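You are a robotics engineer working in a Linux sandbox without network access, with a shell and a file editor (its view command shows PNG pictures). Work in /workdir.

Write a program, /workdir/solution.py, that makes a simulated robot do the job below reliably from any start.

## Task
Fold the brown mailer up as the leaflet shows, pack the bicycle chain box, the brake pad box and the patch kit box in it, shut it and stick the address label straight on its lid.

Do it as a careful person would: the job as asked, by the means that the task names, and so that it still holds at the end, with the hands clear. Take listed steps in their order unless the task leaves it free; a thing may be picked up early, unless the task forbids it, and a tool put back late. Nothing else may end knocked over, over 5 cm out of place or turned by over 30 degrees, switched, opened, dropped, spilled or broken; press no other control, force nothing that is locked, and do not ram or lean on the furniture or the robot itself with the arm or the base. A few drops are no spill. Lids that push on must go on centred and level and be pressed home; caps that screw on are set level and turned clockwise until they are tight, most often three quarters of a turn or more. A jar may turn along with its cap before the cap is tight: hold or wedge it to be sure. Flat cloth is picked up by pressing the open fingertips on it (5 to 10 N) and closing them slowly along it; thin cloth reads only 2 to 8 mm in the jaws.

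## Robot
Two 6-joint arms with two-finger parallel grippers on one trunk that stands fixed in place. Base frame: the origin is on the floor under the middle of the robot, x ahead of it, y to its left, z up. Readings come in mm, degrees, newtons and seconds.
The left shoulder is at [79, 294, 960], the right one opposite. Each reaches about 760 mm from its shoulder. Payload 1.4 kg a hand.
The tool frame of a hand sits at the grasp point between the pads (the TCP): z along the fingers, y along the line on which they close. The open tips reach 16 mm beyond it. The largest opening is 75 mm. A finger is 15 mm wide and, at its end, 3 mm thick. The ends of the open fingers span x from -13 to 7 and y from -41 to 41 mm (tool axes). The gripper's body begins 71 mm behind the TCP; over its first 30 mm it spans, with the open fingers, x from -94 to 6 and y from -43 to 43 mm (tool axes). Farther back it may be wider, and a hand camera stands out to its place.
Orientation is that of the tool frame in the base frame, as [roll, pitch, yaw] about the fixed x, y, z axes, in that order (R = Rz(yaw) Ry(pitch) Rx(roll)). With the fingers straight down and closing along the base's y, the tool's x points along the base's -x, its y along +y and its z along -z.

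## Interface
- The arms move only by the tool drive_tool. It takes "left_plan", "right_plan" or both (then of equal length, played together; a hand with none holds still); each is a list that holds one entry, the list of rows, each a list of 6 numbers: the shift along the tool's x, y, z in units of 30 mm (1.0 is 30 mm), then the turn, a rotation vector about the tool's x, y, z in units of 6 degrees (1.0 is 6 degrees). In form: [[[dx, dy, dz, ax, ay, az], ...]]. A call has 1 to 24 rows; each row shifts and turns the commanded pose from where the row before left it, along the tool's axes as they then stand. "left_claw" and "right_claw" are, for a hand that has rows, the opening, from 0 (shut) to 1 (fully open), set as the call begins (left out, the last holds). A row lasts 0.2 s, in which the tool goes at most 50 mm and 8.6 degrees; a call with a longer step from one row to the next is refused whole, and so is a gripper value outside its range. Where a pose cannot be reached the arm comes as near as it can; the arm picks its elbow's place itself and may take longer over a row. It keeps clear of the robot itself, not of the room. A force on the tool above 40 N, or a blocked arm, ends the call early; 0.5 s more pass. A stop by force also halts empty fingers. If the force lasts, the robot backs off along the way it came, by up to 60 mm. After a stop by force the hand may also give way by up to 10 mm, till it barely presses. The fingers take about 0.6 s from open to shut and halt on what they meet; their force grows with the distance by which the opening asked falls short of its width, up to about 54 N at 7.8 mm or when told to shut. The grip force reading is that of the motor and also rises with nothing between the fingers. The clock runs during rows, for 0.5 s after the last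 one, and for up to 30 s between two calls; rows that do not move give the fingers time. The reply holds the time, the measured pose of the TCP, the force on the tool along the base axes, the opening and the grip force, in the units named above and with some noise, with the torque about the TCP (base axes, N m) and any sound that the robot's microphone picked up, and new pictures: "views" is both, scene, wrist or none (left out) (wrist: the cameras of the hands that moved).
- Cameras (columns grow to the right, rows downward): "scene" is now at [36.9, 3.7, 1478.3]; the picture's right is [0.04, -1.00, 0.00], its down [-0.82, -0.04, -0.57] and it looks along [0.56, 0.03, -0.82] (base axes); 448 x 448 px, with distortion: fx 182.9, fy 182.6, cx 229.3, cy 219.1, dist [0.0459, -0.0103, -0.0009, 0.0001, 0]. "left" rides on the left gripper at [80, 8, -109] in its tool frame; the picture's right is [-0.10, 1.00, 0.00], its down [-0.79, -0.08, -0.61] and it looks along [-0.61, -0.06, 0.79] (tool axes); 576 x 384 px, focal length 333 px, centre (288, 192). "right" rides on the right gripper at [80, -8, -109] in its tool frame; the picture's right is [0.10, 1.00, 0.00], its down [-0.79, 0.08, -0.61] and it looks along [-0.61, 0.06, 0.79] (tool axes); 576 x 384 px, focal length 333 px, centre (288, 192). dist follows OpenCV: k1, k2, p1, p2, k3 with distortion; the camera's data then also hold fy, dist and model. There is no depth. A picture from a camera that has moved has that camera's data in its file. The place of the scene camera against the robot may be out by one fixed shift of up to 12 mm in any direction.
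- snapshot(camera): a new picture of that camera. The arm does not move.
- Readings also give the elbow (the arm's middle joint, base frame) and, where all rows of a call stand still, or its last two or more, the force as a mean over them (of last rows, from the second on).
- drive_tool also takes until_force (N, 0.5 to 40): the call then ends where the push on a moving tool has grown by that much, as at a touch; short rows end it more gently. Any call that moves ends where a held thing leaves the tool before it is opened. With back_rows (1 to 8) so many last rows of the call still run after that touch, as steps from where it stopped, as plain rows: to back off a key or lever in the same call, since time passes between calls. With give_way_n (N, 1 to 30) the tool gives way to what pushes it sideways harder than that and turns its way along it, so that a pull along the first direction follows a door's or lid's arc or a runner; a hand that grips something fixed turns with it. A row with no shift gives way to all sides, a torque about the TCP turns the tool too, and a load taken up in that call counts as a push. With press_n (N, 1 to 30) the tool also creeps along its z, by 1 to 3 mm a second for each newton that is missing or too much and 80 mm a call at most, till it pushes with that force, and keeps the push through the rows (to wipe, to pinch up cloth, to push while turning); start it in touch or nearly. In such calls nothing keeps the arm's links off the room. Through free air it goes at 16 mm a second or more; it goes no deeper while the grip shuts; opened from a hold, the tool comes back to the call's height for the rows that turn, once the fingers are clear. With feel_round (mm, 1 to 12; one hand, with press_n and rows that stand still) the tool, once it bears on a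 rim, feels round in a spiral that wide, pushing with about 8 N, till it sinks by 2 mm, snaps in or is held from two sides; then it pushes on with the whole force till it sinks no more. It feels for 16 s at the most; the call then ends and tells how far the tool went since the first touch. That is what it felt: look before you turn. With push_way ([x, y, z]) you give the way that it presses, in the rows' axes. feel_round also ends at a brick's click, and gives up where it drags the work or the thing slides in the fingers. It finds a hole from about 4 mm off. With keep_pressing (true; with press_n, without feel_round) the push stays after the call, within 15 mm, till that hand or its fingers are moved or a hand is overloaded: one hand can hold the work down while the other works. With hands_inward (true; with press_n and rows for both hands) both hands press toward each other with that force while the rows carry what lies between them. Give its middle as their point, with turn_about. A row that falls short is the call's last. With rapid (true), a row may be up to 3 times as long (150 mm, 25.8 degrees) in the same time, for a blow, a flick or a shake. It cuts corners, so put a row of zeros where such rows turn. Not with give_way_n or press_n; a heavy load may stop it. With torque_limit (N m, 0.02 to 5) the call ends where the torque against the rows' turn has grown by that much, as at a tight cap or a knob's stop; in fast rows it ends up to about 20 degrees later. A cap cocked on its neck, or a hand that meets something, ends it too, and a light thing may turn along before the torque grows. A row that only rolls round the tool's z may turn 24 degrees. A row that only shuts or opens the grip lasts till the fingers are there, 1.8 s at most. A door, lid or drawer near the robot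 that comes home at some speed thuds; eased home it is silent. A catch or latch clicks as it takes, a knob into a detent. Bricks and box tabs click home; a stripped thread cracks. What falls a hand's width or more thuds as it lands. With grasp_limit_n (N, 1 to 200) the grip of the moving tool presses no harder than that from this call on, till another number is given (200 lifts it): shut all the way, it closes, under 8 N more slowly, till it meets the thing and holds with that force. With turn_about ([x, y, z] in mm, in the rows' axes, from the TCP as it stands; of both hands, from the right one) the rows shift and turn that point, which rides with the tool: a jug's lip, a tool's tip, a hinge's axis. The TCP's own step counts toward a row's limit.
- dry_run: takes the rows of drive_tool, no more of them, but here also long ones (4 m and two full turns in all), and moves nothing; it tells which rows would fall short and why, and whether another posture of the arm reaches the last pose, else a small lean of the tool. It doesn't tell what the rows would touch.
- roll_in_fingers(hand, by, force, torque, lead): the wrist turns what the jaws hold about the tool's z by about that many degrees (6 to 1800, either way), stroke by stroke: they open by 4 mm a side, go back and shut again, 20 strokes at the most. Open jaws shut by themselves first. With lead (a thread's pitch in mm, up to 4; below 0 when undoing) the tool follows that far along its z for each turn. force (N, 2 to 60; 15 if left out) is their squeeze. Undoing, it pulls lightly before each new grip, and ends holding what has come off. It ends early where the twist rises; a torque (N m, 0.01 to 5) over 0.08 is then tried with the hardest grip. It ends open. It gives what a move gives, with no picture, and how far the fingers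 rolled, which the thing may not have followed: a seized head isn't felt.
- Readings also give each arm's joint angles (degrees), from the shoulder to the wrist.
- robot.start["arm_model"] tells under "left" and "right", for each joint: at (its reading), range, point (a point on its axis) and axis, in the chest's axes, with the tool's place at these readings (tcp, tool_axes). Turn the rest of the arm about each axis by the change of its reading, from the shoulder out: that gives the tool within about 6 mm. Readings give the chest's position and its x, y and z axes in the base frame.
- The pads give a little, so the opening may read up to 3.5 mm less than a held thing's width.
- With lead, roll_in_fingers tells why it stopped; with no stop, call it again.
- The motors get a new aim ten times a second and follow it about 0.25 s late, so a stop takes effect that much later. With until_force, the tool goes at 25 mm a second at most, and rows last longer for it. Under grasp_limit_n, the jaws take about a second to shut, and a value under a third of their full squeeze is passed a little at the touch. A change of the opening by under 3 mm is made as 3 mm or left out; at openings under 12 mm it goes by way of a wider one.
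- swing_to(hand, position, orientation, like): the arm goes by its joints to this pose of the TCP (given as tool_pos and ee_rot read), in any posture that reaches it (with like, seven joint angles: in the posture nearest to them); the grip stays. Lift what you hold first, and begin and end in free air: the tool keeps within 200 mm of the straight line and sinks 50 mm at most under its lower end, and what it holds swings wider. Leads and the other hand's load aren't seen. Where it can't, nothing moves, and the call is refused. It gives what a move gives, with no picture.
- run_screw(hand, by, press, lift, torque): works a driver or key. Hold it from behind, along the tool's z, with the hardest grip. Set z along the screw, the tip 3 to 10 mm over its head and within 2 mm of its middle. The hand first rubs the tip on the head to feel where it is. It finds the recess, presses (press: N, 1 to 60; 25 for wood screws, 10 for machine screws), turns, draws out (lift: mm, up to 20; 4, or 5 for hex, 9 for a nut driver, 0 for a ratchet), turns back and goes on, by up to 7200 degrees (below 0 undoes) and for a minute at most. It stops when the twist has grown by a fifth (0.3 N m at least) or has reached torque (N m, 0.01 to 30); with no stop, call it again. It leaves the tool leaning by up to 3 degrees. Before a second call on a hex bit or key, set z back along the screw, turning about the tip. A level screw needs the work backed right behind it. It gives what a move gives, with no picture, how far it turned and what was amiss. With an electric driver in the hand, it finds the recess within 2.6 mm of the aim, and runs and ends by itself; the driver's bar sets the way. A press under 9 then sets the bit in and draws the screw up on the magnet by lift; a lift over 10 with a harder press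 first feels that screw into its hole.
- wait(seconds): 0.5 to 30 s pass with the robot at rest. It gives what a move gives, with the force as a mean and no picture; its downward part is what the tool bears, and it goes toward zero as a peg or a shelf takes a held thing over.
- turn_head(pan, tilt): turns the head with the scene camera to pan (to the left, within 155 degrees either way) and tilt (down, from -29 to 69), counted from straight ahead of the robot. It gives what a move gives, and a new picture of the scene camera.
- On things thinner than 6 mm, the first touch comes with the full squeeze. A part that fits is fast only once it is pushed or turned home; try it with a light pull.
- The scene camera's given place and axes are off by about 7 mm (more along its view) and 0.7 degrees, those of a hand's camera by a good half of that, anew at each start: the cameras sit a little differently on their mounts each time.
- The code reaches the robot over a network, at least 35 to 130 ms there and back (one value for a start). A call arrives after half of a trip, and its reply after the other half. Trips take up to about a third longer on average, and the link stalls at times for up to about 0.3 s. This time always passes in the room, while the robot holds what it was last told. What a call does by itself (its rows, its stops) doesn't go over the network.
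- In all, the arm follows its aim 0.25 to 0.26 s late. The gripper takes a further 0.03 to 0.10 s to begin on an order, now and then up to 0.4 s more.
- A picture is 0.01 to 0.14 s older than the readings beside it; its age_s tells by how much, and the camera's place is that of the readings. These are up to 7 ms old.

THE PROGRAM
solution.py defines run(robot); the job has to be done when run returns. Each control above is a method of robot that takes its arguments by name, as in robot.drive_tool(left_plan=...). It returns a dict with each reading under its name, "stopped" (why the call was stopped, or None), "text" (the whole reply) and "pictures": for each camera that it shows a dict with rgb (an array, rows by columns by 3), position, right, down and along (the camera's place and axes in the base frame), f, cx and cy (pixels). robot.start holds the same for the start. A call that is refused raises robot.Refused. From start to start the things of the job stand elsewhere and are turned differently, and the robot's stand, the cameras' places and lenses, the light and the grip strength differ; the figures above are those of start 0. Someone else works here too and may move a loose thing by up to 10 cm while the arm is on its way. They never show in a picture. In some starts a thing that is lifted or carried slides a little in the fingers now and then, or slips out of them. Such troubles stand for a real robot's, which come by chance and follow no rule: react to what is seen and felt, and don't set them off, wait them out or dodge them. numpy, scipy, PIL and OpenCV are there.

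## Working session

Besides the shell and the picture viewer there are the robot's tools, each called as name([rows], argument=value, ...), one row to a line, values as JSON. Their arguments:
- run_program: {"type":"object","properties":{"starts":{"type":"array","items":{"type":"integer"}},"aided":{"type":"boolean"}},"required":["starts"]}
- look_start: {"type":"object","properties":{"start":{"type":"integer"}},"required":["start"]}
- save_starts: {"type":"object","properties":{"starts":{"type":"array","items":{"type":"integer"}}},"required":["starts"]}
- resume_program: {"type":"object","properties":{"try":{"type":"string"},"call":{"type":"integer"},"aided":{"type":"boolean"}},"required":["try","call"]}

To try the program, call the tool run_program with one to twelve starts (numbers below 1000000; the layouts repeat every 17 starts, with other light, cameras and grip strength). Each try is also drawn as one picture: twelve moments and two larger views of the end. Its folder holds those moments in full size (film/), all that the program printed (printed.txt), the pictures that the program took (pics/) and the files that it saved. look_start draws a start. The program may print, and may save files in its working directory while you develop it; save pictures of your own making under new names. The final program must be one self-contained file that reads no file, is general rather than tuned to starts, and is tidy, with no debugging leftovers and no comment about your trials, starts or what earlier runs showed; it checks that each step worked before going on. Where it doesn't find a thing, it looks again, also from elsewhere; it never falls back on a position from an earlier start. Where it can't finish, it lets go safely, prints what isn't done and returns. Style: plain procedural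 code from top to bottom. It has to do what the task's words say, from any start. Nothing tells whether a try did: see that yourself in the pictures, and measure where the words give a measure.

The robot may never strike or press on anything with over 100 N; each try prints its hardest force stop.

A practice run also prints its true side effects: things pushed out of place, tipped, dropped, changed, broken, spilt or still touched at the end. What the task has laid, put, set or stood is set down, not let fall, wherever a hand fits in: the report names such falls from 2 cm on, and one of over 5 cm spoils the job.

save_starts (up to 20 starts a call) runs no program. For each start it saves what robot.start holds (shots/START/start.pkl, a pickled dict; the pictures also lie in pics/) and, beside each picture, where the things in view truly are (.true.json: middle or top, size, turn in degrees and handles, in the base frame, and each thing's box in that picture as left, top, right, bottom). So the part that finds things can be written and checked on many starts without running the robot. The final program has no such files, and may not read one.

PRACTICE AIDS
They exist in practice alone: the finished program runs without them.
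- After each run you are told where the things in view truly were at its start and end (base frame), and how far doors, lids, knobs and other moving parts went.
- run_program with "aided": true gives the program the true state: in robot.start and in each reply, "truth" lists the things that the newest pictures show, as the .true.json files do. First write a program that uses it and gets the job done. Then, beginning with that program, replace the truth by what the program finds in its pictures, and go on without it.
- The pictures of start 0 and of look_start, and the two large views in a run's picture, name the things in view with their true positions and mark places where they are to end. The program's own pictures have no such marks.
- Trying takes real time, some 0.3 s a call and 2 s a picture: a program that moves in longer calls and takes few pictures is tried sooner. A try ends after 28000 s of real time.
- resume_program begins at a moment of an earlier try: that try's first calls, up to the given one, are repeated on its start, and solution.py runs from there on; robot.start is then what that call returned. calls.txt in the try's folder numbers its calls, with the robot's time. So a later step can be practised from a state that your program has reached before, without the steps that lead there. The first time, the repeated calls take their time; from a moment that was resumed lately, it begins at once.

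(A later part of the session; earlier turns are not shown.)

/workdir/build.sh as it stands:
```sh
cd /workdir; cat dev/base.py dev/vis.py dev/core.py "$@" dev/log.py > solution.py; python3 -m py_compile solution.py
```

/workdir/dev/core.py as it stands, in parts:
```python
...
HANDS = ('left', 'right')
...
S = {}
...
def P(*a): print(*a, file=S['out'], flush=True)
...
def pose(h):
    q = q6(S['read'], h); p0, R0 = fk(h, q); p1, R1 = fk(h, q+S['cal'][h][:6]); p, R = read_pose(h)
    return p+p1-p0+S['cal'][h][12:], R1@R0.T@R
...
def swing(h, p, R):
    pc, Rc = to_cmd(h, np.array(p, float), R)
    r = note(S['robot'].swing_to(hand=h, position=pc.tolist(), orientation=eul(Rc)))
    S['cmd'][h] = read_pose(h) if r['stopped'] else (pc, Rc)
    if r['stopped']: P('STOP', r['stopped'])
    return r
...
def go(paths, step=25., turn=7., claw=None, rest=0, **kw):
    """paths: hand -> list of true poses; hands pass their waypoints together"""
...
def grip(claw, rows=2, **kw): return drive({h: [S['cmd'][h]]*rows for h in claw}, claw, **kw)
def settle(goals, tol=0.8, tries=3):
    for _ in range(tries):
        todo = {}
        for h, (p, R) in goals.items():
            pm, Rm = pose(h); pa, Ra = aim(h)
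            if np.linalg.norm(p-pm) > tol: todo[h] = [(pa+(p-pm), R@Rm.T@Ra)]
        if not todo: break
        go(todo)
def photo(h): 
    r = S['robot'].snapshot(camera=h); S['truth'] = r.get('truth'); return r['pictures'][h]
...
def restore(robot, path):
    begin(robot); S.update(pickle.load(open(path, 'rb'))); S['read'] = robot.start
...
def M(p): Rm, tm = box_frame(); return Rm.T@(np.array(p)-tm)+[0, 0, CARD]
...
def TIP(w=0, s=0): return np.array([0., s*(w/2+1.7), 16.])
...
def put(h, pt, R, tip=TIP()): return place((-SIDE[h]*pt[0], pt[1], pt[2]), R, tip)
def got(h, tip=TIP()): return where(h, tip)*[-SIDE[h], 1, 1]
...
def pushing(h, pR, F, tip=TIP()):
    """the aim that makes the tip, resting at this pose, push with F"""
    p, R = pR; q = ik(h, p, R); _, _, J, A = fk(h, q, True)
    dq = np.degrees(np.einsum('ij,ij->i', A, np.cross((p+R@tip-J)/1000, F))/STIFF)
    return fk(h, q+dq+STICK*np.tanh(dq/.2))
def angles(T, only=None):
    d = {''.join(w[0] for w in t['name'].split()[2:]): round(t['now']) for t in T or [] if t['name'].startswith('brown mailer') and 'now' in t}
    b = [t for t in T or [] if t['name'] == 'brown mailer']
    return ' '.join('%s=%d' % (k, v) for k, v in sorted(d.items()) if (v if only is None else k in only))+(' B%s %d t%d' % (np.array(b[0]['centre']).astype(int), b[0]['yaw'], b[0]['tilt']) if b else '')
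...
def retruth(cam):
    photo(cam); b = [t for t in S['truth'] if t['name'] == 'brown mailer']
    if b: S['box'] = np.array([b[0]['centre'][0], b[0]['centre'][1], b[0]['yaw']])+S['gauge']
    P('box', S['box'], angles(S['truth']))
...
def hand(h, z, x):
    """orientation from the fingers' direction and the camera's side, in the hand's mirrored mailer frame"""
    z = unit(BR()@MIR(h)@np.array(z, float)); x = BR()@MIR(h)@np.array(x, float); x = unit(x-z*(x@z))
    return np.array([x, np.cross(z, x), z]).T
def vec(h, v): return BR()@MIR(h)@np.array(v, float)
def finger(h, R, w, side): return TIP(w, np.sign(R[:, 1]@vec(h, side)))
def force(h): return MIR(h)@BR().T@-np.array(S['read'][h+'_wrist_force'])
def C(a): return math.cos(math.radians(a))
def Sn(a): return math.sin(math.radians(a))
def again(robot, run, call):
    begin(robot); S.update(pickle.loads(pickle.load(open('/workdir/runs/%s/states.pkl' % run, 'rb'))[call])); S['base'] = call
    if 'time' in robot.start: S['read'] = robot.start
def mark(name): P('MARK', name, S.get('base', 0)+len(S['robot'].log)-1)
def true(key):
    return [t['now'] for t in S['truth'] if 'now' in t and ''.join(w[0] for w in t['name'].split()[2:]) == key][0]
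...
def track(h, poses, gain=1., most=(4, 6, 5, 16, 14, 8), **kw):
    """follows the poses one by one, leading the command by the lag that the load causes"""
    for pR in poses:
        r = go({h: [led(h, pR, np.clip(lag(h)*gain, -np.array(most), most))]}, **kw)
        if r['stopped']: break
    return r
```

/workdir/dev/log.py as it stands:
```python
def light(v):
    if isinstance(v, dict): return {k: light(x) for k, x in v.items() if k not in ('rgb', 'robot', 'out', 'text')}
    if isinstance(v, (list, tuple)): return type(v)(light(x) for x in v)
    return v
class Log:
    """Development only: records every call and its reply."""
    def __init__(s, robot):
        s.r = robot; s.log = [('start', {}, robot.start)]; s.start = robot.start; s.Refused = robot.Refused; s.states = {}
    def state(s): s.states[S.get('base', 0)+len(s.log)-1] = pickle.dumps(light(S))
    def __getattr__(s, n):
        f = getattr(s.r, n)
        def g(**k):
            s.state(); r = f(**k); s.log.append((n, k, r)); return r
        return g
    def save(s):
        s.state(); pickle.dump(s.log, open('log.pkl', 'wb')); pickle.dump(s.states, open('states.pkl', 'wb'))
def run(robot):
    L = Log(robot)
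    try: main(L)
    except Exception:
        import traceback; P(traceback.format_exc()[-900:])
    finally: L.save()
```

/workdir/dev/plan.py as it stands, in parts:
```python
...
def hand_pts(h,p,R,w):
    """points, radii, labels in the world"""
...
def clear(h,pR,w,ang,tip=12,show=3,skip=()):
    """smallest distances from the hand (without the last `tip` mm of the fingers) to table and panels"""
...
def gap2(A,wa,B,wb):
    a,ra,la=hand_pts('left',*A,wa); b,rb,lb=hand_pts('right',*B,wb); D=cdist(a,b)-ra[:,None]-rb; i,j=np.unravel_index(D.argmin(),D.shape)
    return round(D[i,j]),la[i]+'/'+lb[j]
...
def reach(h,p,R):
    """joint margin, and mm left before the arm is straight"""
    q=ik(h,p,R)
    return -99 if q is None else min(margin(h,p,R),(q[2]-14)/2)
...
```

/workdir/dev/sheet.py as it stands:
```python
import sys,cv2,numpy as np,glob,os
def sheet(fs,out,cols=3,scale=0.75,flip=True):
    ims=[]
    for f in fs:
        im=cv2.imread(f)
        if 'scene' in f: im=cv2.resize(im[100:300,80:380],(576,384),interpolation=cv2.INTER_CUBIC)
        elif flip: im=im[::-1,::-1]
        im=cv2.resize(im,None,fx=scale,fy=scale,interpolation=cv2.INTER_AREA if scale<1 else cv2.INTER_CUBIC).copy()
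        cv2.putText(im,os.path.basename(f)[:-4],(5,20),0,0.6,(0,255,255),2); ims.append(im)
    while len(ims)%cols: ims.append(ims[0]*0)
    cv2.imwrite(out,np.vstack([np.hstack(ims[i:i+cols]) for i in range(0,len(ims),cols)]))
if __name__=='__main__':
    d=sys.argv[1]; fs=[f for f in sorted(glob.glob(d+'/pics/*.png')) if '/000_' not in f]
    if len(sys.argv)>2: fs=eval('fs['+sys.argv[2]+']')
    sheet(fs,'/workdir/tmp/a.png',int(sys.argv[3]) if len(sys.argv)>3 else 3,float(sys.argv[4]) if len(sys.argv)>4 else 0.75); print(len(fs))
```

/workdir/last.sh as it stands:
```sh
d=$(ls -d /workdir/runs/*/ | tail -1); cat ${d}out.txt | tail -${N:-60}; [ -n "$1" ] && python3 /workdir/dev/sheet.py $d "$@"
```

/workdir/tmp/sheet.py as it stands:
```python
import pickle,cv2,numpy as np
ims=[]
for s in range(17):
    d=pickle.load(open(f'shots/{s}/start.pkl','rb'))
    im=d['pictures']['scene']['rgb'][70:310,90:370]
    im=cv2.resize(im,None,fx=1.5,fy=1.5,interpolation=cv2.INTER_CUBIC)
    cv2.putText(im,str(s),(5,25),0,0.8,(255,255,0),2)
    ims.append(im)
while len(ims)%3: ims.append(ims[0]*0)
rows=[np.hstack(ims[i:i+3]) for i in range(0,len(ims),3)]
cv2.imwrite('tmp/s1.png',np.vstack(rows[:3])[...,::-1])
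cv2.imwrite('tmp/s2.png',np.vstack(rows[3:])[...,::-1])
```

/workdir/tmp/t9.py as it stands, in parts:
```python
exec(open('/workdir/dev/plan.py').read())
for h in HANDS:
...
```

resume_program(try="020_start2", call=70, aided=true)

```text
start 2: the program ran to its end; ended at 322 s after 75 calls; force stops 0; side effects: spares mailer front is still touched; spares mailer right side is still touched; picture: runs/022_start2/film.png
truly, at the start (base frame, mm): brown mailer middle [465.0, -18.0, 751.0], turned -94.0 degrees; bicycle chain box middle [426.0, 272.0, 760.0], turned 103.0 degrees; brown mailer inside top [469.0, -19.0, 753.0], turned -94.0 degrees; patch kit box middle [453.0, -437.0, 760.0], turned 0.0 degrees; address label middle [599.0, -314.0, 826.0], turned -80.0 degrees; brown mailer right front ear middle [382.0, -118.0, 751.0], turned to -0.0 degrees (shut 90.0, open 0.0); brown mailer right inner wall middle [452.0, -195.0, 751.0], turned to -0.0 degrees (shut 90.0, open 0.0); brown mailer right wall top middle [454.0, -165.0, 751.0], turned to -0.0 degrees (shut 90.0, open 0.0); brown mailer left front ear middle [398.0, 93.0, 751.0], turned to -0.0 degrees (shut 90.0, open 0.0); brown mailer right outer wall middle [456.0, -134.0, 751.0], turned to -0.0 degrees (shut 90.0, open 0.0); brown mailer front wall middle [389.0, -13.0, 751.0], turned to 0.0 degrees (shut 90.0, open 0.0); brown mailer left outer wall middle [474.0, 97.0, 751.0], turned to -0.0 degrees (shut 90.0, open 0.0); brown mailer left wall top middle [476.0, 128.0, 751.0], turned to -0.0 degrees (shut 90.0, open 0.0); brown mailer left inner wall middle [478.0, 158.0, 751.0], turned to -0.0 degrees (shut 90.0, open 0.0); brown mailer right back ear middle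 [532.0, -130.0, 751.0], turned to 0.0 degrees (shut 90.0, open 0.0); brown mailer left back ear middle [548.0, 82.0, 751.0], turned to 0.0 degrees (shut 90.0, open 0.0)
truly, at the end (base frame, mm): brown mailer middle [421.0, 5.0, 752.0], turned -90.0 degrees; brown mailer inside top [425.0, 5.0, 753.0], turned -90.0 degrees; brake pad box middle [596.0, 279.0, 759.0], turned 172.0 degrees; brown mailer right wall top middle [421.0, -142.0, 752.0], turned to 1.2 degrees (shut 90.0, open 0.0); brown mailer right outer wall middle [421.0, -111.0, 751.0], turned to -0.0 degrees (shut 90.0, open 0.0); brown mailer right inner wall middle [421.0, -172.0, 752.0], turned to 0.5 degrees (shut 90.0, open 0.0); brown mailer front wall middle [364.0, 5.0, 778.0], turned to 74.7 degrees (shut 90.0, open 0.0); brown mailer left front ear middle [364.0, 111.0, 777.0], turned to -0.0 degrees (shut 90.0, open 0.0); brown mailer right front ear middle [365.0, -101.0, 777.0], turned to -0.0 degrees (shut 90.0, open 0.0); brown mailer right back ear middle [495.0, -101.0, 759.0], turned to 0.1 degrees (shut 90.0, open 0.0); brown mailer left outer wall middle [420.0, 121.0, 752.0], turned to 0.4 degrees (shut 90.0, open 0.0); brown mailer left wall top middle [420.0, 152.0, 752.0], turned to -0.0 degrees (shut 90.0, open 0.0); brown mailer left inner wall middle [420.0, 182.0, 752.0], turned to -0.0 degrees (shut 90.0, open 0.0); brown mailer back wall middle [496.0, 5.0, 759.0], turned to 16.1 degrees (shut 90.0, open 0.0); brown mailer left back ear middle [494.0, 111.0, 759.0], turned to 0.2 degrees (shut 90.0, open 0.0); brown mailer right lid wing middle [569.0, -91.0, 780.0], turned to 0.0 degrees (shut 90.0, open 0.0)
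truly, parts that move: brown mailer right front ear turns from 90 (shut) to 0 (open) degrees: -0 at the start, -0 to -0 on the way, -0 at the end; brown mailer right inner wall turns from 90 (shut) to 0 (open) degrees: -0 at the start, -0 to 0.5 on the way, 0.5 at the end; brown mailer right wall top turns from 90 (shut) to 0 (open) degrees: -0 at the start, -0 to 2.7 on the way, 1.2 at the end; brown mailer left front ear turns from 90 (shut) to 0 (open) degrees: -0 at the start, -0 to -0 on the way, -0 at the end; brown mailer right outer wall turns from 90 (shut) to 0 (open) degrees: -0 at the start, -2.4 to 0.2 on the way, -0 at the end; brown mailer front wall turns from 90 (shut) to 0 (open) degrees: 0 at the start, 0 to 119.8 on the way, 74.7 at the end; brown mailer left outer wall turns from 90 (shut) to 0 (open) degrees: -0 at the start, -0 to 0.9 on the way, 0.4 at the end; brown mailer left wall top turns from 90 (shut) to 0 (open) degrees: -0 at the start, -0 to -0 on the way, -0 at the end
```

```bash
cd /workdir && sh last.sh
```

```text
top105 0 99 [ 46.  -46.6  25.2] [-1.8  2.9 -2.2] bw=16 fw=105 low=1 rwt=1 B[419   5 752] -89 t0
 open 106 [ 47.3 -58.   24.8] [ 0.3 -0.2 -0.7] fw=59 low=1 rwt=1 B[419   5 752] -89 t0
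top105 0 113 [ 47.3 -46.4  23.5] [-1.8  2.4 -1.2] bw=16 fw=105 low=1 rwt=1 B[419   5 752] -89 t0
 open 120 [ 49.4 -59.3  22.1] [0.2 0.1 0.1] fw=56 low=1 rwt=1 B[420   5 751] -89 t0
top105 5 132 [ 46.9 -45.2  23.9] [-0.8  1.  -1.9] bw=16 fw=105 low=1 rwt=1 B[420   5 752] -90 t0
 open 139 [ 49.1 -58.2  22.7] [ 0.3 -0.1  0.8] fw=61 low=1 rwt=1 B[420   5 751] -90 t0
top105 30 176 [ 47.6 -45.2  23.4] [-1.4  1.6 -1.6] fw=105 rwt=1 B[420   5 751] -90 t0
 open 183 [ 48.7 -57.1  22.9] [ 1.1 -0.2  0.2] fw=61 rwt=1 B[420   5 751] -90 t0
top105 60 251 [ 47.  -44.7  23.9] [-0.7  0.8 -1.3] bw=16 fw=105 rwt=1 B[421   5 752] -90 t0
 open 258 [ 48.4 -57.   24.1] [ 0.8 -1.   1.1] fw=62 rwt=1 B[421   5 751] -90 t0
top120 0 266 [ 47.3 -38.7  24.5] [-0.3 -0.6 -2. ] bw=16 fw=119 rwt=1 B[421   5 752] -90 t0
 open 273 [ 47.4 -50.2  24.5] [0.8 0.3 0.7] fw=73 rwt=1 B[421   5 752] -90 t0
top120 30 310 [ 47.7 -38.9  23.2] [-0.9  1.2 -2. ] bw=16 fw=120 rwt=1 B[421   5 751] -90 t0
 open 318 [ 47.7 -49.3  25.6] [-0.   2.  -0.7] fw=74 rwt=1 B[421   5 752] -90 t0
```

```bash
cd /workdir
cat > tmp/t.py <<'E'
exec(open('/workdir/dev/plan.py').read())
h='right'
for box in ([400.,20,-90],[430.,20,-90],[400.,70,-90]):
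  S['box']=np.array(box); print(box)
  for eps in (25,35,45):
    o=[]
    for ph in (30,45,60,90,120,145):
        d=np.array([0,C(ph),Sn(ph)]); U=np.array([1,0,0]); R=hand(h,-(C(eps)*U+Sn(eps)*d),-d)
        A=put(h,np.array([100,49.2,1.5])+d*38,R); c=clear(h,A,3,{'bw':ph,'fw':90},0,None,skip=('bw','l','rlw','rbe'))[0]
        o.append('%d:m%d %s/%s%d'%(ph,reach(h,*A),c[1],c[2],c[0]))
    print(' ',eps,*o)
  h2='left'
  for lam,u in ((0,45),(20,45),(35,45)):
    o=[]
    for ph in (45,90,120,135,150):
        d=np.array([0,-C(ph),Sn(ph)]); R=hand(h2,-(C(lam)*d+Sn(lam)*np.array([1,0,0])),(1,0,0))
        A=put(h2,np.array([u,-49.2,1.5])+d*27,R); c=clear(h2,A,3,{'fw':ph,'bw':21},0,None,skip=('fw',))[0]
        o.append('%d:m%d %s/%s%d'%(ph,reach(h2,*A),c[1],c[2],c[0]))
    print('  F',lam,*o)
E
python3 tmp/t.py
```

```text
[400.0, 20, -90]
  25 30:m-99 table/cam-14 45:m-99 table/cam-9 60:m19 table/cam-5 90:m25 table/cam1 120:m31 table/cam2 145:m1 rfe/f+0
  35 30:m-99 table/cam0 45:m-99 table/cam10 60:m16 tf/f+18 90:m35 tf/f-18 120:m36 tf/f+18 145:m2 rfe/f+0
  45 30:m-99 tf/f-2 45:m-99 tf/f+2 60:m4 tf/f-2 90:m43 tf/f-2 120:m37 tf/f+2 145:m6 rfe/f+-1
  F 0 45:m42 table/f-17 90:m40 base/f+25 120:m-2 base/f+21 135:m-99 base/f+14 150:m-99 bw/body7
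  F 20 45:m22 table/f-15 90:m49 lfe/f-20 120:m17 base/f+17 135:m-15 base/f+12 150:m-99 bw/body6
  F 35 45:m13 lfe/f-9 90:m51 lfe/f-9 120:m30 lfe/f+9 135:m3 lfe/f+9 150:m-99 low/body4
[430.0, 20, -90]
  25 30:m-99 table/cam-14 45:m-99 table/cam-9 60:m15 table/cam-5 90:m24 table/cam1 120:m30 table/cam2 145:m8 rfe/f+0
  35 30:m-99 table/cam0 45:m-99 table/cam10 60:m-99 tf/f+18 90:m35 tf/f-18 120:m43 tf/f+18 145:m10 rfe/f+0
  45 30:m-99 tf/f-2 45:m-99 tf/f+2 60:m-99 tf/f-2 90:m38 tf/f-2 120:m44 tf/f+2 145:m13 rfe/f+-1
  F 0 45:m45 table/f-17 90:m36 base/f+25 120:m-99 base/f+21 135:m-99 base/f+14 150:m-99 bw/body7
  F 20 45:m26 table/f-15 90:m45 lfe/f-20 120:m9 base/f+17 135:m-99 base/f+12 150:m-99 bw/body6
  F 35 45:m18 lfe/f-9 90:m50 lfe/f-9 120:m23 lfe/f+9 135:m-10 lfe/f+9 150:m-99 low/body4
[400.0, 70, -90]
  25 30:m-99 table/cam-14 45:m7 table/cam-9 60:m19 table/cam-5 90:m28 table/cam1 120:m38 table/cam2 145:m0 rfe/f+0
  35 30:m-99 table/cam0 45:m-99 table/cam10 60:m19 tf/f+18 90:m37 tf/f-18 120:m40 tf/f+18 145:m5 rfe/f+0
  45 30:m-99 tf/f-2 45:m-99 tf/f+2 60:m7 tf/f-2 90:m42 tf/f-2 120:m42 tf/f+2 145:m11 rfe/f+-1
  F 0 45:m30 table/f-17 90:m45 base/f+25 120:m5 base/f+21 135:m-99 base/f+14 150:m-99 bw/body7
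  F 20 45:m13 table/f-15 90:m52 lfe/f-20 120:m18 base/f+17 135:m-9 base/f+12 150:m-99 bw/body6
  F 35 45:m5 lfe/f-9 90:m47 lfe/f-9 120:m26 lfe/f+9 135:m1 lfe/f+9 150:m-99 low/body4
```

```bash
cd /workdir && cat > tmp/t.py <<'E'
exec(open('/workdir/dev/plan.py').read())
for box in ([400.,20,-90],[430.,20,-90],[400.,70,-90]):
  S['box']=np.array(box); print(box)
  for h2 in HANDS:
   for lam,u in ((45,70),(55,70),(62,90)):
    o=[]
    for ph in (45,60,90,120,135,148):
        d=np.array([0,-C(ph),Sn(ph)]); R=hand(h2,-(C(lam)*d+Sn(lam)*np.array([1,0,0])),-d)
        A=put(h2,np.array([u,-49.2,1.5])+d*35,R); c=clear(h2,A,3,{'fw':ph,'bw':21},0,None,skip=('fw','lfe','rfe'))[0]
        o.append('%d:m%d %s/%s%d'%(ph,reach(h2,*A),c[1],c[2],c[0]))
    print(' ',h2[0],lam,*o)
E
python3 tmp/t.py
```

```text
[400.0, 20, -90]
  l 45 45:m5 table/f-19 60:m14 table/f-26 90:m44 base/f+30 120:m33 base/f+23 135:m8 base/f+16 148:m-19 llw/m5-5
  l 55 45:m-5 table/cam19 60:m13 table/cam24 90:m36 table/cam25 120:m28 table/cam16 135:m16 table/cam8 148:m-6 table/cam0
  l 62 45:m-7 table/cam5 60:m13 table/cam7 90:m27 table/cam6 120:m22 table/cam0 135:m17 table/cam-5 148:m-4 table/cam-10
  r 45 45:m10 table/f+19 60:m19 table/f+26 90:m47 base/f-30 120:m36 base/f-23 135:m13 base/f-16 148:m-19 rlw/m5-10
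  r 55 45:m-2 table/cam19 60:m17 table/cam24 90:m39 table/cam25 120:m27 table/cam16 135:m23 table/cam8 148:m0 table/cam0
  r 62 45:m-10 table/cam5 60:m15 table/cam7 90:m30 table/cam6 120:m22 table/cam0 135:m18 table/cam-5 148:m5 table/cam-10
[430.0, 20, -90]
  l 45 45:m11 table/f-19 60:m21 table/f-26 90:m46 base/f+30 120:m26 base/f+23 135:m-1 base/f+16 148:m-99 low/body6
  l 55 45:m5 table/cam19 60:m20 table/cam24 90:m35 table/cam25 120:m28 table/cam16 135:m7 table/cam8 148:m-27 table/cam0
  l 62 45:m4 table/cam5 60:m20 table/cam7 90:m27 table/cam6 120:m23 table/cam0 135:m9 table/cam-5 148:m-15 table/cam-10
  r 45 45:m16 table/f+19 60:m25 table/f+26 90:m48 base/f-30 120:m31 base/f-23 135:m1 base/f-16 148:m-99 row/body6
  r 55 45:m6 table/cam19 60:m23 table/cam24 90:m38 table/cam25 120:m27 table/cam16 135:m16 table/cam8 148:m-99 table/cam0
  r 62 45:m0 table/cam5 60:m22 table/cam7 90:m29 table/cam6 120:m22 table/cam0 135:m19 table/cam-5 148:m-6 table/cam-10
[400.0, 70, -90]
  l 45 45:m0 table/f-19 60:m11 table/f-26 90:m43 base/f+30 120:m26 base/f+23 135:m3 base/f+16 148:m-21 llw/m50
  l 55 45:m0 table/cam19 60:m12 table/cam24 90:m33 table/cam25 120:m29 table/cam16 135:m7 table/cam8 148:m-13 table/m5-4
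  l 62 45:m6 table/cam5 60:m15 table/cam7 90:m26 table/cam6 120:m25 table/cam0 135:m5 table/cam-5 148:m-12 table/m5-16
  r 45 45:m18 table/f+19 60:m27 table/f+26 90:m52 base/f-30 120:m35 base/f-23 135:m18 base/f-16 148:m-99 row/body6
  r 55 45:m4 table/cam19 60:m23 table/cam24 90:m43 table/cam25 120:m28 table/cam16 135:m22 table/cam8 148:m11 table/cam0
  r 62 45:m-6 table/cam5 60:m19 table/cam7 90:m35 table/cam6 120:m22 table/cam0 135:m17 table/cam-5 148:m13 table/cam-10
```

```bash
cd /workdir && cat > tmp/t.py <<'E'
exec(open('/workdir/dev/plan.py').read())
for box in ([400.,0,-90],[400.,70,-90],[430.,30,-90]):
  S['box']=np.array(box); print(box)
  for hu,ln,bk in ((20,45,10),(20,55,10),(40,45,10),(40,45,0)):
    RH=hand('right',(-Sn(ln),-Sn(bk)*C(ln),-C(ln)*C(bk)),(1,0,0)); H=put('right',(hu,96,3),RH,np.array([5,0,16.])); s='%s %s %s m%d'%(hu,ln,bk,reach('right',*H))
    # mailer standing on its back wall
    pts,rad,lab=hand_pts('right',*H,0); Q=np.array([M(p) for p in pts]); 
    for a in (80,90): s+=' c%d=%d'%(a,min((((Q[:,1]-49.2)*Sn(a)+Q[:,2]*C(a))-rad)[(Q[:,2]<160)]))
    for u in (50,):
        R=hand('left',(0,Sn(5),-C(5)),(1,0,0)); t=finger('left',R,75,(0,-1,0)); g=[]
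        for a in (0,20,45):
            A=put('left',(u,49.2-153*C(a),153*Sn(a)),R,t); c=pushing('left',A,vec('left',(0,8*C(a),-8*Sn(a))),t)
            g+=[gap2(A,75,H,0),gap2(c,75,H,0)]
        s+=' u%d %s'%(u,min(g))
        for a,ph in ((20,48),(55,80),(88,105)):
            d=np.array([0,-C(ph),Sn(ph)]); R=hand('left',-(C(15)*d+Sn(15)*np.array([1,0,0])),(1,0,0))
            A=put('left',np.array([u,49.2-98.4*C(a),98.4*Sn(a)])+27*d,R); s+=' | %d m%d g%s'%(a,reach('left',*A),gap2(A,0,H,0)[0])
    print(s)
E
python3 tmp/t.py
```

```text
[400.0, 0, -90]
20 45 10 m25 c80=24 c90=13 u50 (21, 'f+/body') | 20 m33 g151 | 55 m43 g86 | 88 m-99 g35
20 55 10 m30 c80=20 c90=11 u50 (29, 'f+/body') | 20 m33 g164 | 55 m43 g92 | 88 m-99 g50
40 45 10 m26 c80=24 c90=13 u50 (25, 'f+/body') | 20 m33 g162 | 55 m43 g91 | 88 m-99 g47
40 45 0 m34 c80=13 c90=3 u50 (16, 'f+/body') | 20 m33 g143 | 55 m43 g72 | 88 m-99 g50
[400.0, 70, -90]
20 45 10 m19 c80=24 c90=13 u50 (22, 'f+/body') | 20 m19 g158 | 55 m48 g86 | 88 m0 g35
20 55 10 m26 c80=20 c90=11 u50 (32, 'f+/body') | 20 m19 g164 | 55 m48 g92 | 88 m0 g50
40 45 10 m21 c80=24 c90=13 u50 (29, 'f+/body') | 20 m19 g165 | 55 m48 g91 | 88 m0 g47
40 45 0 m30 c80=13 c90=3 u50 (15, 'f+/body') | 20 m19 g143 | 55 m48 g72 | 88 m0 g50
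[430.0, 30, -90]
20 45 10 m13 c80=24 c90=13 u50 (20, 'f+/body') | 20 m31 g150 | 55 m42 g86 | 88 m-99 g35
20 55 10 m21 c80=20 c90=11 u50 (29, 'f+/body') | 20 m31 g164 | 55 m42 g92 | 88 m-99 g50
40 45 10 m15 c80=24 c90=13 u50 (26, 'f+/body') | 20 m31 g163 | 55 m42 g91 | 88 m-99 g47
40 45 0 m27 c80=13 c90=3 u50 (15, 'f+/body') | 20 m31 g143 | 55 m42 g72 | 88 m-99 g50
```

```bash
cd /workdir && cat > dev/skills.py <<'E'
U_, Y_, Z_ = np.eye(3)
def st(h, n, t=TIP(), pic=True):
    if pic: photo(h)
    P(n, got(h, t), force(h), angles(S['truth']) if pic else '')
def press(h, pt, R, f, tip=TIP(), up=45):
    go({h: [put(h, np.add(pt, [0, 0, up]), R, tip)]})
    hp = put(h, pt, R, tip)
    go({h: [put(h, np.add(pt, [0, 0, 8]), R, tip), hp, pushing(h, hp, [0, 0, -f], tip)]}, step=8, rest=1); S['held', h] = (pt, R, tip)
def lift(h, up=50):
    pt, R, tip = S['held', h]; go({h: [put(h, pt, R, tip), put(h, np.add(pt, [0, 0, up]), R, tip)]}, step=12)
def drag(h, goal, f=8.):
    start = S['box'].copy(); pt = (0, 0, 3)
    ori = lambda: hand(h, -Z_, (.5, -1, 0))
    swing(h, *put(h, (0, 0, 50), ori())); grip({h: 75}); press(h, pt, ori(), f)
    n = int(max(np.linalg.norm(goal[:2]-start[:2])/15, abs(goal[2]-start[2])/4))+1; lead = np.zeros(3)
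    for s in list(np.linspace(0, 1, n+1)[1:])+[1, 1]:
        S['box'] = start+(goal-start)*s; p, R = put(h, pt, ori())
        go({h: [pushing(h, (p+lead, R), [0, 0, -f])]})
        e = p-pose(h)[0]; lead[:2] += .8*e[:2]
    st(h, 'dragged'); S['held', h] = (pt, ori(), TIP()); lift(h)
def wall_hand(h, d, lam): return hand(h, -(C(lam)*d+Sn(lam)*U_), C(lam)*U_-Sn(lam)*d)
def front_dir(a): return np.array([0, -C(a), Sn(a)])
def back_dir(a): return np.array([0, C(a), Sn(a)])
FRONT = np.array([0, -49.2, 1.5]); BACK = np.array([0, 49.2, 1.5])
def catch(h, at, out, pivot, length, top, back, n=8., side=0.):
    """lifts a flat edge by friction; out: away from the crease"""
    at = np.array(at, float); out = np.array(out, float)
    R = hand(h, -out*Sn(5)-Z_*C(5), np.cross(Z_, out) if out[1] else -Y_); t = finger(h, R, 75, out)
    way = lambda a: out*C(a)+Z_*Sn(a)
    arc = lambda a, r: put(h, pivot+way(a)*r, R, t)
    push = lambda a, r, n, up: pushing(h, arc(a, r), vec(h, -n*way(a)+up*way(a+90)+side*n*np.cross(Z_, out)), t)
    def radius(): g = got(h, t)-pivot; return np.hypot(g@out, g[2])
    swing(h, *put(h, pivot+out*(length+9)+Z_*50, R, t))
    go({h: [put(h, pivot+out*(length+9)+Z_*30, R, t)]}, claw={h: 75})
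    go({h: [put(h, pivot+out*(length+9)+Z_*6, R, t), push(0, length+9, 0, -2)]}, step=8, rest=1)
    go({h: [push(0, length+2, 1, -2), push(0, length+2, .6*n, -2)]}, step=6, rest=1)
    go({h: [push(0, radius(), n, -2)]}, step=6, rest=1)
    for a in np.arange(top % 8, top+1, 8.): go({h: [push(a, radius(), n, 1.5 if a > 8 else .7)]}, step=5)
    st(h, 'top', t); S['robot'].wait(seconds=2)
    for a in np.linspace(top, back, 4)[1:]: go({h: [push(a, radius(), n*.6, .5)]}, step=5)
    go({h: [arc(back, radius()+20)]}, step=25); st(h, 'out', t)
E
sed -i 's#dev/core.py "#dev/core.py dev/mailer.py dev/skills.py "#' build.sh
cat > dev/e17.py <<'E'
def main(robot):
    restore(robot,'/workdir/tmp/cal2.pkl'); S['gauge']=S['box']-[465,-18,-94]; S['base']=28
    drag('right',np.array([400,0,-90.])); retruth('right'); mark('dragged')
    RH=hand('right',(-Sn(52),-Sn(8)*C(52),-C(52)*C(8)),U_); th=np.array([5,0,16.])
    swing('right',*put('right',(25,94,60),RH,th)); grip({'right':0}); press('right',(25,94,3),RH,22,th)
    h='left'; X=50
    catch(h,(X,-104),-Y_,np.array([X,49.2,0]),153,46,28,7.5,-.2); mark('tipped')
    b=true('bw')
    if b<14: return
    d=front_dir(48); R=wall_hand(h,d,15); pt=BACK+X*U_+125*front_dir(b)
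    go({h:[put(h,pt+d*70,R)]},claw={h:40}); go({h:[put(h,pt+d*30,R),put(h,pt,R)]},step=12); settle({h:put(h,pt,R)})
    grip({h:0},5); st(h,'shut')
    def carry(a): d=front_dir(np.interp(a,[20,55,88],[45,66,84])); return put(h,BACK+X*U_+98.4*front_dir(a)+27*d,wall_hand(h,d,15))
    track(h,[carry(a) for a in (22,32,42,52,62,72,80,88,88)]); st(h,'up'); robot.wait(seconds=2)
    go({h:[carry(a) for a in (80,70,60,50)]},step=8); st(h,'back')
    lift('right',20); go({'right':[put('right',(150,110,110),RH,th)]}); st(h,'free'); mark('stood')
    def fp(ph,dn=3): d=front_dir(ph); return pushing(h,put(h,FRONT+X*U_+d*27,wall_hand(h,d,15)),[0,0,-dn])
    def tilt(a): d=front_dir(62); return put(h,BACK+X*U_+98.4*front_dir(a)+27*d,wall_hand(h,d,15))
    go({h:[tilt(a) for a in (40,30,20,10)]+[fp(62)]},step=10,rest=1); st(h,'down'); retruth(h); mark('down')
E
sh build.sh dev/e17.py
```

```text
(no output)
```

resume_program(try="009_start2", call=28, aided=true)

```text
start 2: the program ran to its end; ended at 109 s after 60 calls; force stops 0; side effects: none; picture: runs/023_start2/film.png
truly, at the start (base frame, mm): brown mailer middle [465.0, -18.0, 751.0], turned -94.0 degrees; bicycle chain box middle [426.0, 272.0, 760.0], turned 103.0 degrees; brown mailer inside top [469.0, -19.0, 753.0], turned -94.0 degrees; patch kit box middle [453.0, -437.0, 760.0], turned 0.0 degrees; address label middle [599.0, -314.0, 826.0], turned -80.0 degrees; brown mailer right front ear middle [382.0, -118.0, 751.0], turned to -0.0 degrees (shut 90.0, open 0.0); brown mailer right inner wall middle [452.0, -195.0, 751.0], turned to -0.0 degrees (shut 90.0, open 0.0); brown mailer right wall top middle [454.0, -165.0, 751.0], turned to -0.0 degrees (shut 90.0, open 0.0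); brown mailer left front ear middle [398.0, 93.0, 751.0], turned to -0.0 degrees (shut 90.0, open 0.0); brown mailer right outer wall middle [456.0, -134.0, 751.0], turned to -0.0 degrees (shut 90.0, open 0.0); brown mailer front wall middle [389.0, -13.0, 751.0], turned to 0.0 degrees (shut 90.0, open 0.0); brown mailer left outer wall middle [474.0, 97.0, 751.0], turned to -0.0 degrees (shut 90.0, open 0.0); brown mailer left wall top middle [476.0, 128.0, 751.0], turned to -0.0 degrees (shut 90.0, open 0.0); brown mailer left inner wall middle [478.0, 158.0, 751.0], turned to -0.0 degrees (shut 90.0, open 0.0); brown mailer right back ear middle [532.0, -130.0, 751.0], turned to 0.0 degrees (shut 90.0, open 0.0); brown mailer left back ear middle [548.0, 82.0, 751.0], turned to 0.0 degrees (shut 90.0, open 0.0)
truly, at the end (base frame, mm): brown mailer middle [430.0, 4.0, 751.0], turned -94.0 degrees; bicycle chain box middle [426.0, 272.0, 760.0], turned 103.0 degrees; brown mailer inside top [434.0, 3.0, 753.0], turned -94.0 degrees; brake pad box middle [596.0, 279.0, 759.0], turned 172.0 degrees; patch kit box middle [453.0, -437.0, 760.0], turned 0.0 degrees; address label middle [599.0, -314.0, 826.0], turned -80.0 degrees; brown mailer left front ear middle [363.0, 115.0, 752.0], turned to 0.0 degrees (shut 90.0, open 0.0); brown mailer front wall middle [354.0, 9.0, 752.0], turned to 1.2 degrees (shut 90.0, open 0.0); brown mailer left outer wall middle [438.0, 119.0, 752.0], turned to 0.6 degrees (shut 90.0, open 0.0); brown mailer right lid wing middle [565.0, -104.0, 792.0], turned to 0.1 degrees (shut 90.0, open 0.0); brown mailer left wall top middle [441.0, 150.0, 752.0], turned to -0.0 degrees (shut 90.0, open 0.0); brown mailer right back ear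 middle [494.0, -108.0, 762.0], turned to 0.1 degrees (shut 90.0, open 0.0); brown mailer left inner wall middle [443.0, 180.0, 753.0], turned to -0.0 degrees (shut 90.0, open 0.0); brown mailer left back ear middle [510.0, 104.0, 762.0], turned to 0.0 degrees (shut 90.0, open 0.0); brown mailer right wall top middle [419.0, -143.0, 752.0], turned to -0.0 degrees (shut 90.0, open 0.0); brown mailer right inner wall middle [416.0, -173.0, 753.0], turned to -0.0 degrees (shut 90.0, open 0.0)
truly, parts that move: brown mailer right front ear turns from 90 (shut) to 0 (open) degrees: -0 at the start, -0 to -0 on the way, 0 at the end; brown mailer right inner wall turns from 90 (shut) to 0 (open) degrees: -0 at the start, -0 to -0 on the way, -0 at the end; brown mailer right wall top turns from 90 (shut) to 0 (open) degrees: -0 at the start, -0 to -0 on the way, -0 at the end; brown mailer left front ear turns from 90 (shut) to 0 (open) degrees: -0 at the start, -0 to -0 on the way, 0 at the end; brown mailer right outer wall turns from 90 (shut) to 0 (open) degrees: -0 at the start, -0 to 0.9 on the way, 0.8 at the end; brown mailer front wall turns from 90 (shut) to 0 (open) degrees: 0 at the start, 0 to 6.4 on the way, 1.2 at the end; brown mailer left outer wall turns from 90 (shut) to 0 (open) degrees: -0 at the start, -0 to 0.7 on the way, 0.6 at the end; brown mailer left wall top turns from 90 (shut) to 0 (open) degrees: -0 at the start, -0 to -0 on the way, -0 at the end
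```

```bash
cd /workdir && sh last.sh
```

```text
dragged [-3.4  3.2  4. ] [-0.5 -4.4 -8.5]  B[430   1 751] -93 t0
box [414.4  -3.6 -93.7]  B[427   1 752] -93 t0
MARK dragged 41
top [ 50.  -47.2 103.4] [-4.9  8.6 -1.6] bw=47 fw=6 row=1 B[446   2 788] -94 t48
out [ 50.4 -53.4  51.2] [ 3.5 -3.9 -0.4] bw=42 fw=3 row=1 B[443   3 785] -94 t43
MARK tipped 63
shut [ 49.3 -42.4  86. ] [0.8 0.2 0.1] bw=23 fw=1 low=1 row=1 B[434   3 772] -94 t24
up [ 48.9  43.3 127.8] [-0.2 -0.1 -1.2] bw=23 fw=1 low=1 row=1 B[434   3 771] -94 t24
back [ 50.5 -26.4  97.1] [ 2.2 -1.6  0.2] bw=23 fw=1 low=1 row=1 B[434   3 771] -94 t24
free [ 50.4 -26.1  98.2] [-0.1 -1.  -0.1] fw=1 low=1 row=1 B[434   3 771] -94 t24
MARK stood 85
down [ 60.8 -75.4  12.4] [ 0.4 -0.7 -0.3] fw=1 low=1 B[430   4 752] -94 t0
box [417.4  -0.6 -94.7] fw=1 low=1 B[430   4 751] -94 t0
MARK down 88
```

```bash
cd /workdir && cat dev/sheet.py; sh last.sh 0: 3 0.8 >/dev/null; ls runs/023_start2/pics
```

```text
import sys,cv2,numpy as np,glob,os
def sheet(fs,out,cols=3,scale=0.75,flip=True):
    ims=[]
    for f in fs:
        im=cv2.imread(f)
        if 'scene' in f: im=cv2.resize(im[100:300,80:380],(576,384),interpolation=cv2.INTER_CUBIC)
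        elif flip: im=im[::-1,::-1]
        im=cv2.resize(im,None,fx=scale,fy=scale,interpolation=cv2.INTER_AREA if scale<1 else cv2.INTER_CUBIC).copy()
        cv2.putText(im,os.path.basename(f)[:-4],(5,20),0,0.6,(0,255,255),2); ims.append(im)
    while len(ims)%cols: ims.append(ims[0]*0)
    cv2.imwrite(out,np.vstack([np.hstack(ims[i:i+cols]) for i in range(0,len(ims),cols)]))
if __name__=='__main__':
    d=sys.argv[1]; fs=[f for f in sorted(glob.glob(d+'/pics/*.png')) if '/000_' not in f]
    if len(sys.argv)>2: fs=eval('fs['+sys.argv[2]+']')
    sheet(fs,'/workdir/tmp/a.png',int(sys.argv[3]) if len(sys.argv)>3 else 3,float(sys.argv[4]) if len(sys.argv)>4 else 0.75); print(len(fs))
048_right.json
048_right.png
050_right.json
050_right.png
071_left.json
071_left.png
078_left.json
078_left.png
085_left.json
085_left.png
097_left.json
097_left.png
101_left.json
101_left.png
105_left.json
105_left.png
107_left.json
107_left.png
108_left.json
108_left.png
```

View /workdir/tmp/a.png

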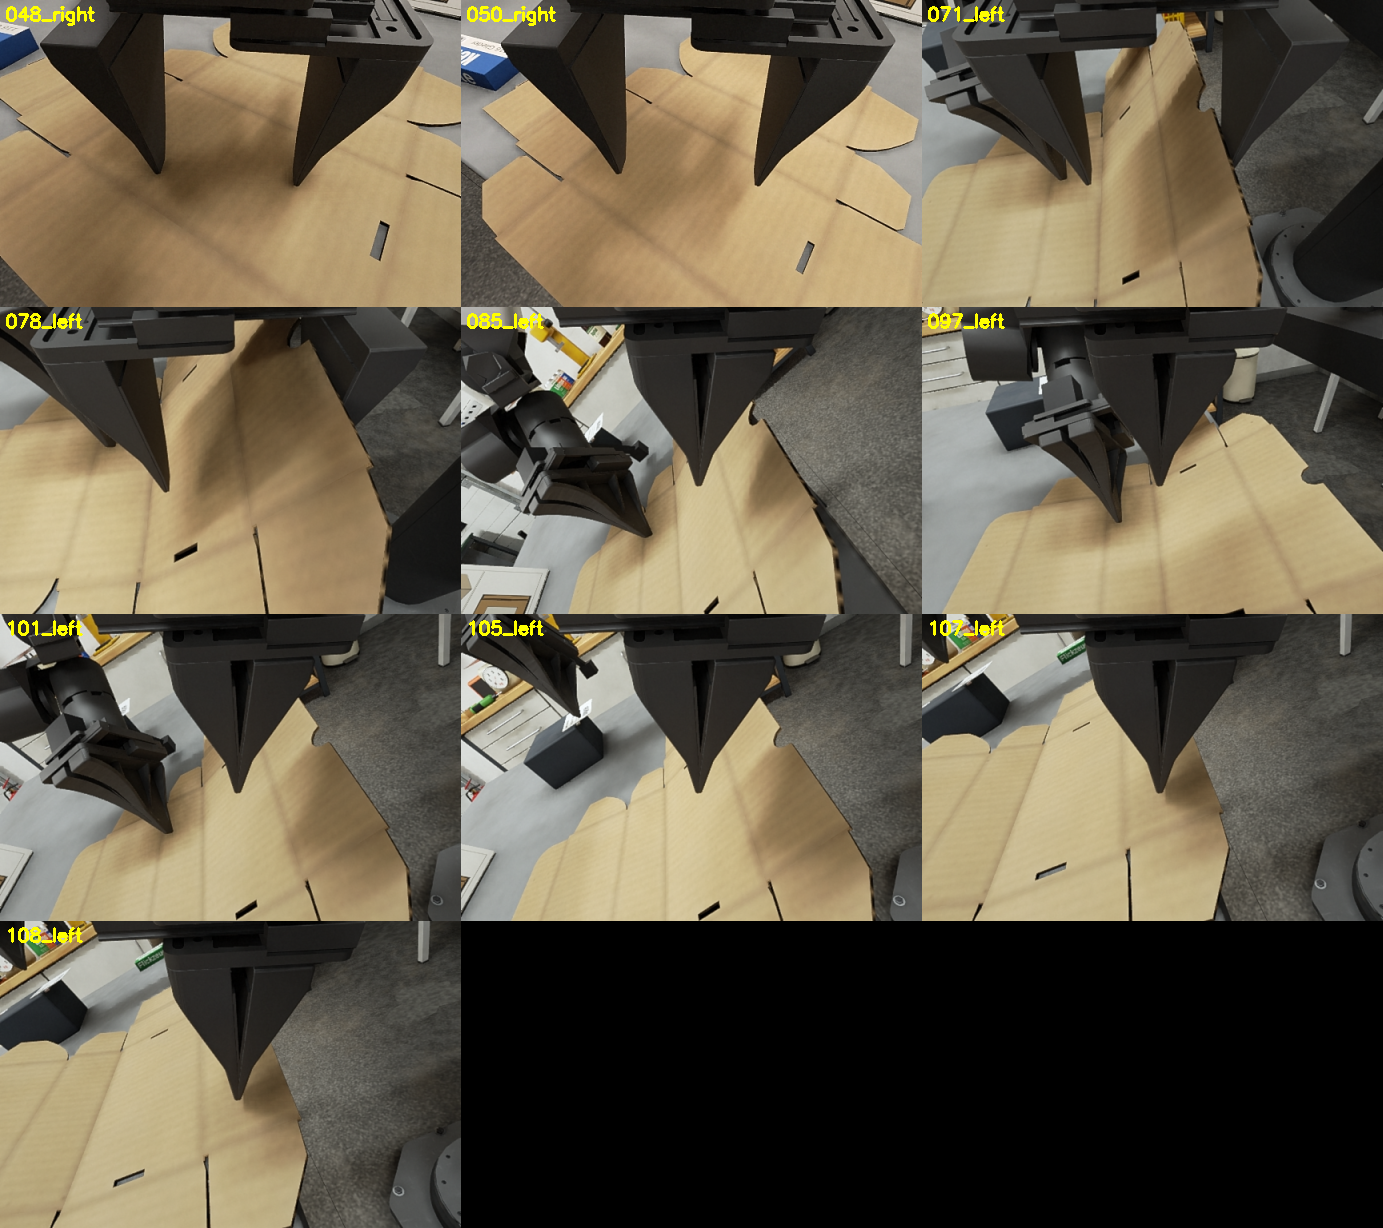

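```bash
cd /workdir && python3 - <<'E'
s=open('dev/skills.py').read()
s=s.replace("""    for a in np.linspace(top, back, 4)[1:]: go({h: [push(a, radius(), n*.6, .5)]}, step=5)
    go({h: [arc(back, radius()+20)]}, step=25); st(h, 'out', t)
""","""    r = radius()
    go({h: [push(top+(back-top)*s, r, n*(1-s), 1.5*(1-s)) for s in (.25, .5, .75, 1)]+[arc(back, r+22)]}, step=6); st(h, 'out', t)
""")
open('dev/skills.py','w').write(s)
s=open('dev/e17.py').read()
s=s.replace("""    restore(robot,'/workdir/tmp/cal2.pkl'); S['gauge']=S['box']-[465,-18,-94]; S['base']=28
    drag('right',np.array([400,0,-90.])); retruth('right'); mark('dragged')
""","""    again(robot,'023_start2',41)
    drag('right',np.array([385,0,-90.]),14); retruth('right'); mark('dragged')
""").replace("153,46,28","153,46,24")
open('dev/e17.py','w').write(s)
E
sh build.sh dev/e17.py
```

```text
(no output)
```

resume_program(try="023_start2", call=41, aided=true)

```text
start 2: the program ran to its end; ended at 119 s after 54 calls; force stops 0; side effects: spares mailer front is still touched; picture: runs/024_start2/film.png
truly, at the start (base frame, mm): brown mailer middle [465.0, -18.0, 751.0], turned -94.0 degrees; bicycle chain box middle [426.0, 272.0, 760.0], turned 103.0 degrees; brown mailer inside top [469.0, -19.0, 753.0], turned -94.0 degrees; patch kit box middle [453.0, -437.0, 760.0], turned 0.0 degrees; address label middle [599.0, -314.0, 826.0], turned -80.0 degrees; brown mailer right front ear middle [382.0, -118.0, 751.0], turned to -0.0 degrees (shut 90.0, open 0.0); brown mailer right inner wall middle [452.0, -195.0, 751.0], turned to -0.0 degrees (shut 90.0, open 0.0); brown mailer right wall top middle [454.0, -165.0, 751.0], turned to -0.0 degrees (shut 90.0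, open 0.0); brown mailer left front ear middle [398.0, 93.0, 751.0], turned to -0.0 degrees (shut 90.0, open 0.0); brown mailer right outer wall middle [456.0, -134.0, 751.0], turned to -0.0 degrees (shut 90.0, open 0.0); brown mailer front wall middle [389.0, -13.0, 751.0], turned to 0.0 degrees (shut 90.0, open 0.0); brown mailer left outer wall middle [474.0, 97.0, 751.0], turned to -0.0 degrees (shut 90.0, open 0.0); brown mailer left wall top middle [476.0, 128.0, 751.0], turned to -0.0 degrees (shut 90.0, open 0.0); brown mailer left inner wall middle [478.0, 158.0, 751.0], turned to -0.0 degrees (shut 90.0, open 0.0); brown mailer right back ear middle [532.0, -130.0, 751.0], turned to 0.0 degrees (shut 90.0, open 0.0); brown mailer left back ear middle [548.0, 82.0, 751.0], turned to 0.0 degrees (shut 90.0, open 0.0)
truly, at the end (base frame, mm): brown mailer middle [415.0, 10.0, 752.0], turned -91.0 degrees; bicycle chain box middle [426.0, 272.0, 760.0], turned 103.0 degrees; brown mailer inside top [419.0, 10.0, 754.0], turned -91.0 degrees; brake pad box middle [596.0, 279.0, 759.0], turned 172.0 degrees; patch kit box middle [453.0, -437.0, 760.0], turned 0.0 degrees; address label middle [599.0, -314.0, 826.0], turned -80.0 degrees; brown mailer front wall middle [353.0, 11.0, 777.0], turned to 58.3 degrees (shut 90.0, open 0.0); brown mailer left front ear middle [355.0, 117.0, 776.0], turned to 0.0 degrees (shut 90.0, open 0.0); brown mailer right lid wing middle [543.0, -90.0, 815.0], turned to 0.1 degrees (shut 90.0, open 0.0); brown mailer left outer wall middle [418.0, 126.0, 753.0], turned to 0.9 degrees (shut 90.0, open 0.0); brown mailer right back ear middle [483.0, -98.0, 768.0], turned to 0.1 degrees (shut 90.0, open 0.0); brown mailer left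 wall top middle [419.0, 157.0, 753.0], turned to -0.0 degrees (shut 90.0, open 0.0); brown mailer left inner wall middle [419.0, 187.0, 754.0], turned to -0.0 degrees (shut 90.0, open 0.0); brown mailer back wall middle [486.0, 8.0, 769.0], turned to 39.2 degrees (shut 90.0, open 0.0); brown mailer left back ear middle [487.0, 114.0, 768.0], turned to 0.1 degrees (shut 90.0, open 0.0); brown mailer right front ear middle [351.0, -95.0, 776.0], turned to 0.0 degrees (shut 90.0, open 0.0)
truly, parts that move: brown mailer right front ear turns from 90 (shut) to 0 (open) degrees: -0 at the start, -0 to -0 on the way, 0 at the end; brown mailer right inner wall turns from 90 (shut) to 0 (open) degrees: -0 at the start, -0 to -0 on the way, -0 at the end; brown mailer right wall top turns from 90 (shut) to 0 (open) degrees: -0 at the start, -0 to -0 on the way, -0 at the end; brown mailer left front ear turns from 90 (shut) to 0 (open) degrees: -0 at the start, -0 to -0 on the way, 0 at the end; brown mailer right outer wall turns from 90 (shut) to 0 (open) degrees: -0 at the start, -0 to 2.1 on the way, 1.1 at the end; brown mailer front wall turns from 90 (shut) to 0 (open) degrees: 0 at the start, 0 to 58.3 on the way, 58.3 at the end; brown mailer left outer wall turns from 90 (shut) to 0 (open) degrees: -0 at the start, -0 to 1.9 on the way, 0.9 at the end; brown mailer left wall top turns from 90 (shut) to 0 (open) degrees: -0 at the start, -0 to -0 on the way, -0 at the end
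```

```bash
cd /workdir && sh last.sh
```

```text
dragged [-6.6  8.4  2.9] [ -0.5  -7.1 -12.4]  B[414   6 751] -92 t0
box [393.4   2.4 -91.7]  B[406   7 752] -91 t0
MARK dragged 52
top [ 51.3 -49.8 104.1] [-4.9  8.2 -2.2] bw=45 fw=6 row=1 B[424   8 787] -93 t46
out [  50.5 -102.3   65.5] [ 1.5 -2.4  0.9] bw=23 fw=1 row=1 B[413   9 771] -93 t24
MARK tipped 71
shut [ 48.6 -61.2  54.2] [-0.7  2.3 -2.5] bw=18 fw=28 low=2 row=2 B[411   8 767] -93 t18
up [ 50.6  40.2 126.9] [1.6 7.4 0.7] bw=82 fw=3 l=1 low=1 row=1 B[451   7 801] -93 t83
back [ 47. -25. 103.] [-0.9 -1.6 -0.8] bw=49 fw=13 l=1 low=1 row=1 B[425   7 789] -93 t50
free [ 47.3 -25.4 102.9] [-0.2 -0.7  0.1] fw=14 low=1 row=1 B[426   8 789] -92 t49
MARK stood 92
down [ 46.7 -58.   27.9] [-0.4 -0.1 -3.2] bw=39 fw=58 low=1 B[415  10 752] -91 t1
box [402.4   5.4 -91.7] bw=39 fw=58 low=1 B[415  10 752] -91 t1
MARK down 95
```

```bash
cd /workdir && cat > dev/e18.py <<'E'
def main(robot):
    again(robot,'024_start2',95)
    h='right'; R=hand(h,(-.3,.5,-.8),(0,-1,0))
    swing(h,*put(h,BACK+30*U_+135*back_dir(55),R))
    for a in (40,30,20,10,3):
        track(h,[put(h,BACK+30*U_+135*back_dir(a),R)]); st(h,a); P(S['truth'] and [(''.join(w[0] for w in t['name'].split()[2:]),t['now']) for t in S['truth'] if t['name'].endswith(('lid','back wall'))])
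    go({h:[put(h,BACK+30*U_+135*back_dir(55),R)]},step=10); st(h,'off')
E
sh build.sh dev/e18.py
```

```text
(no output)
```

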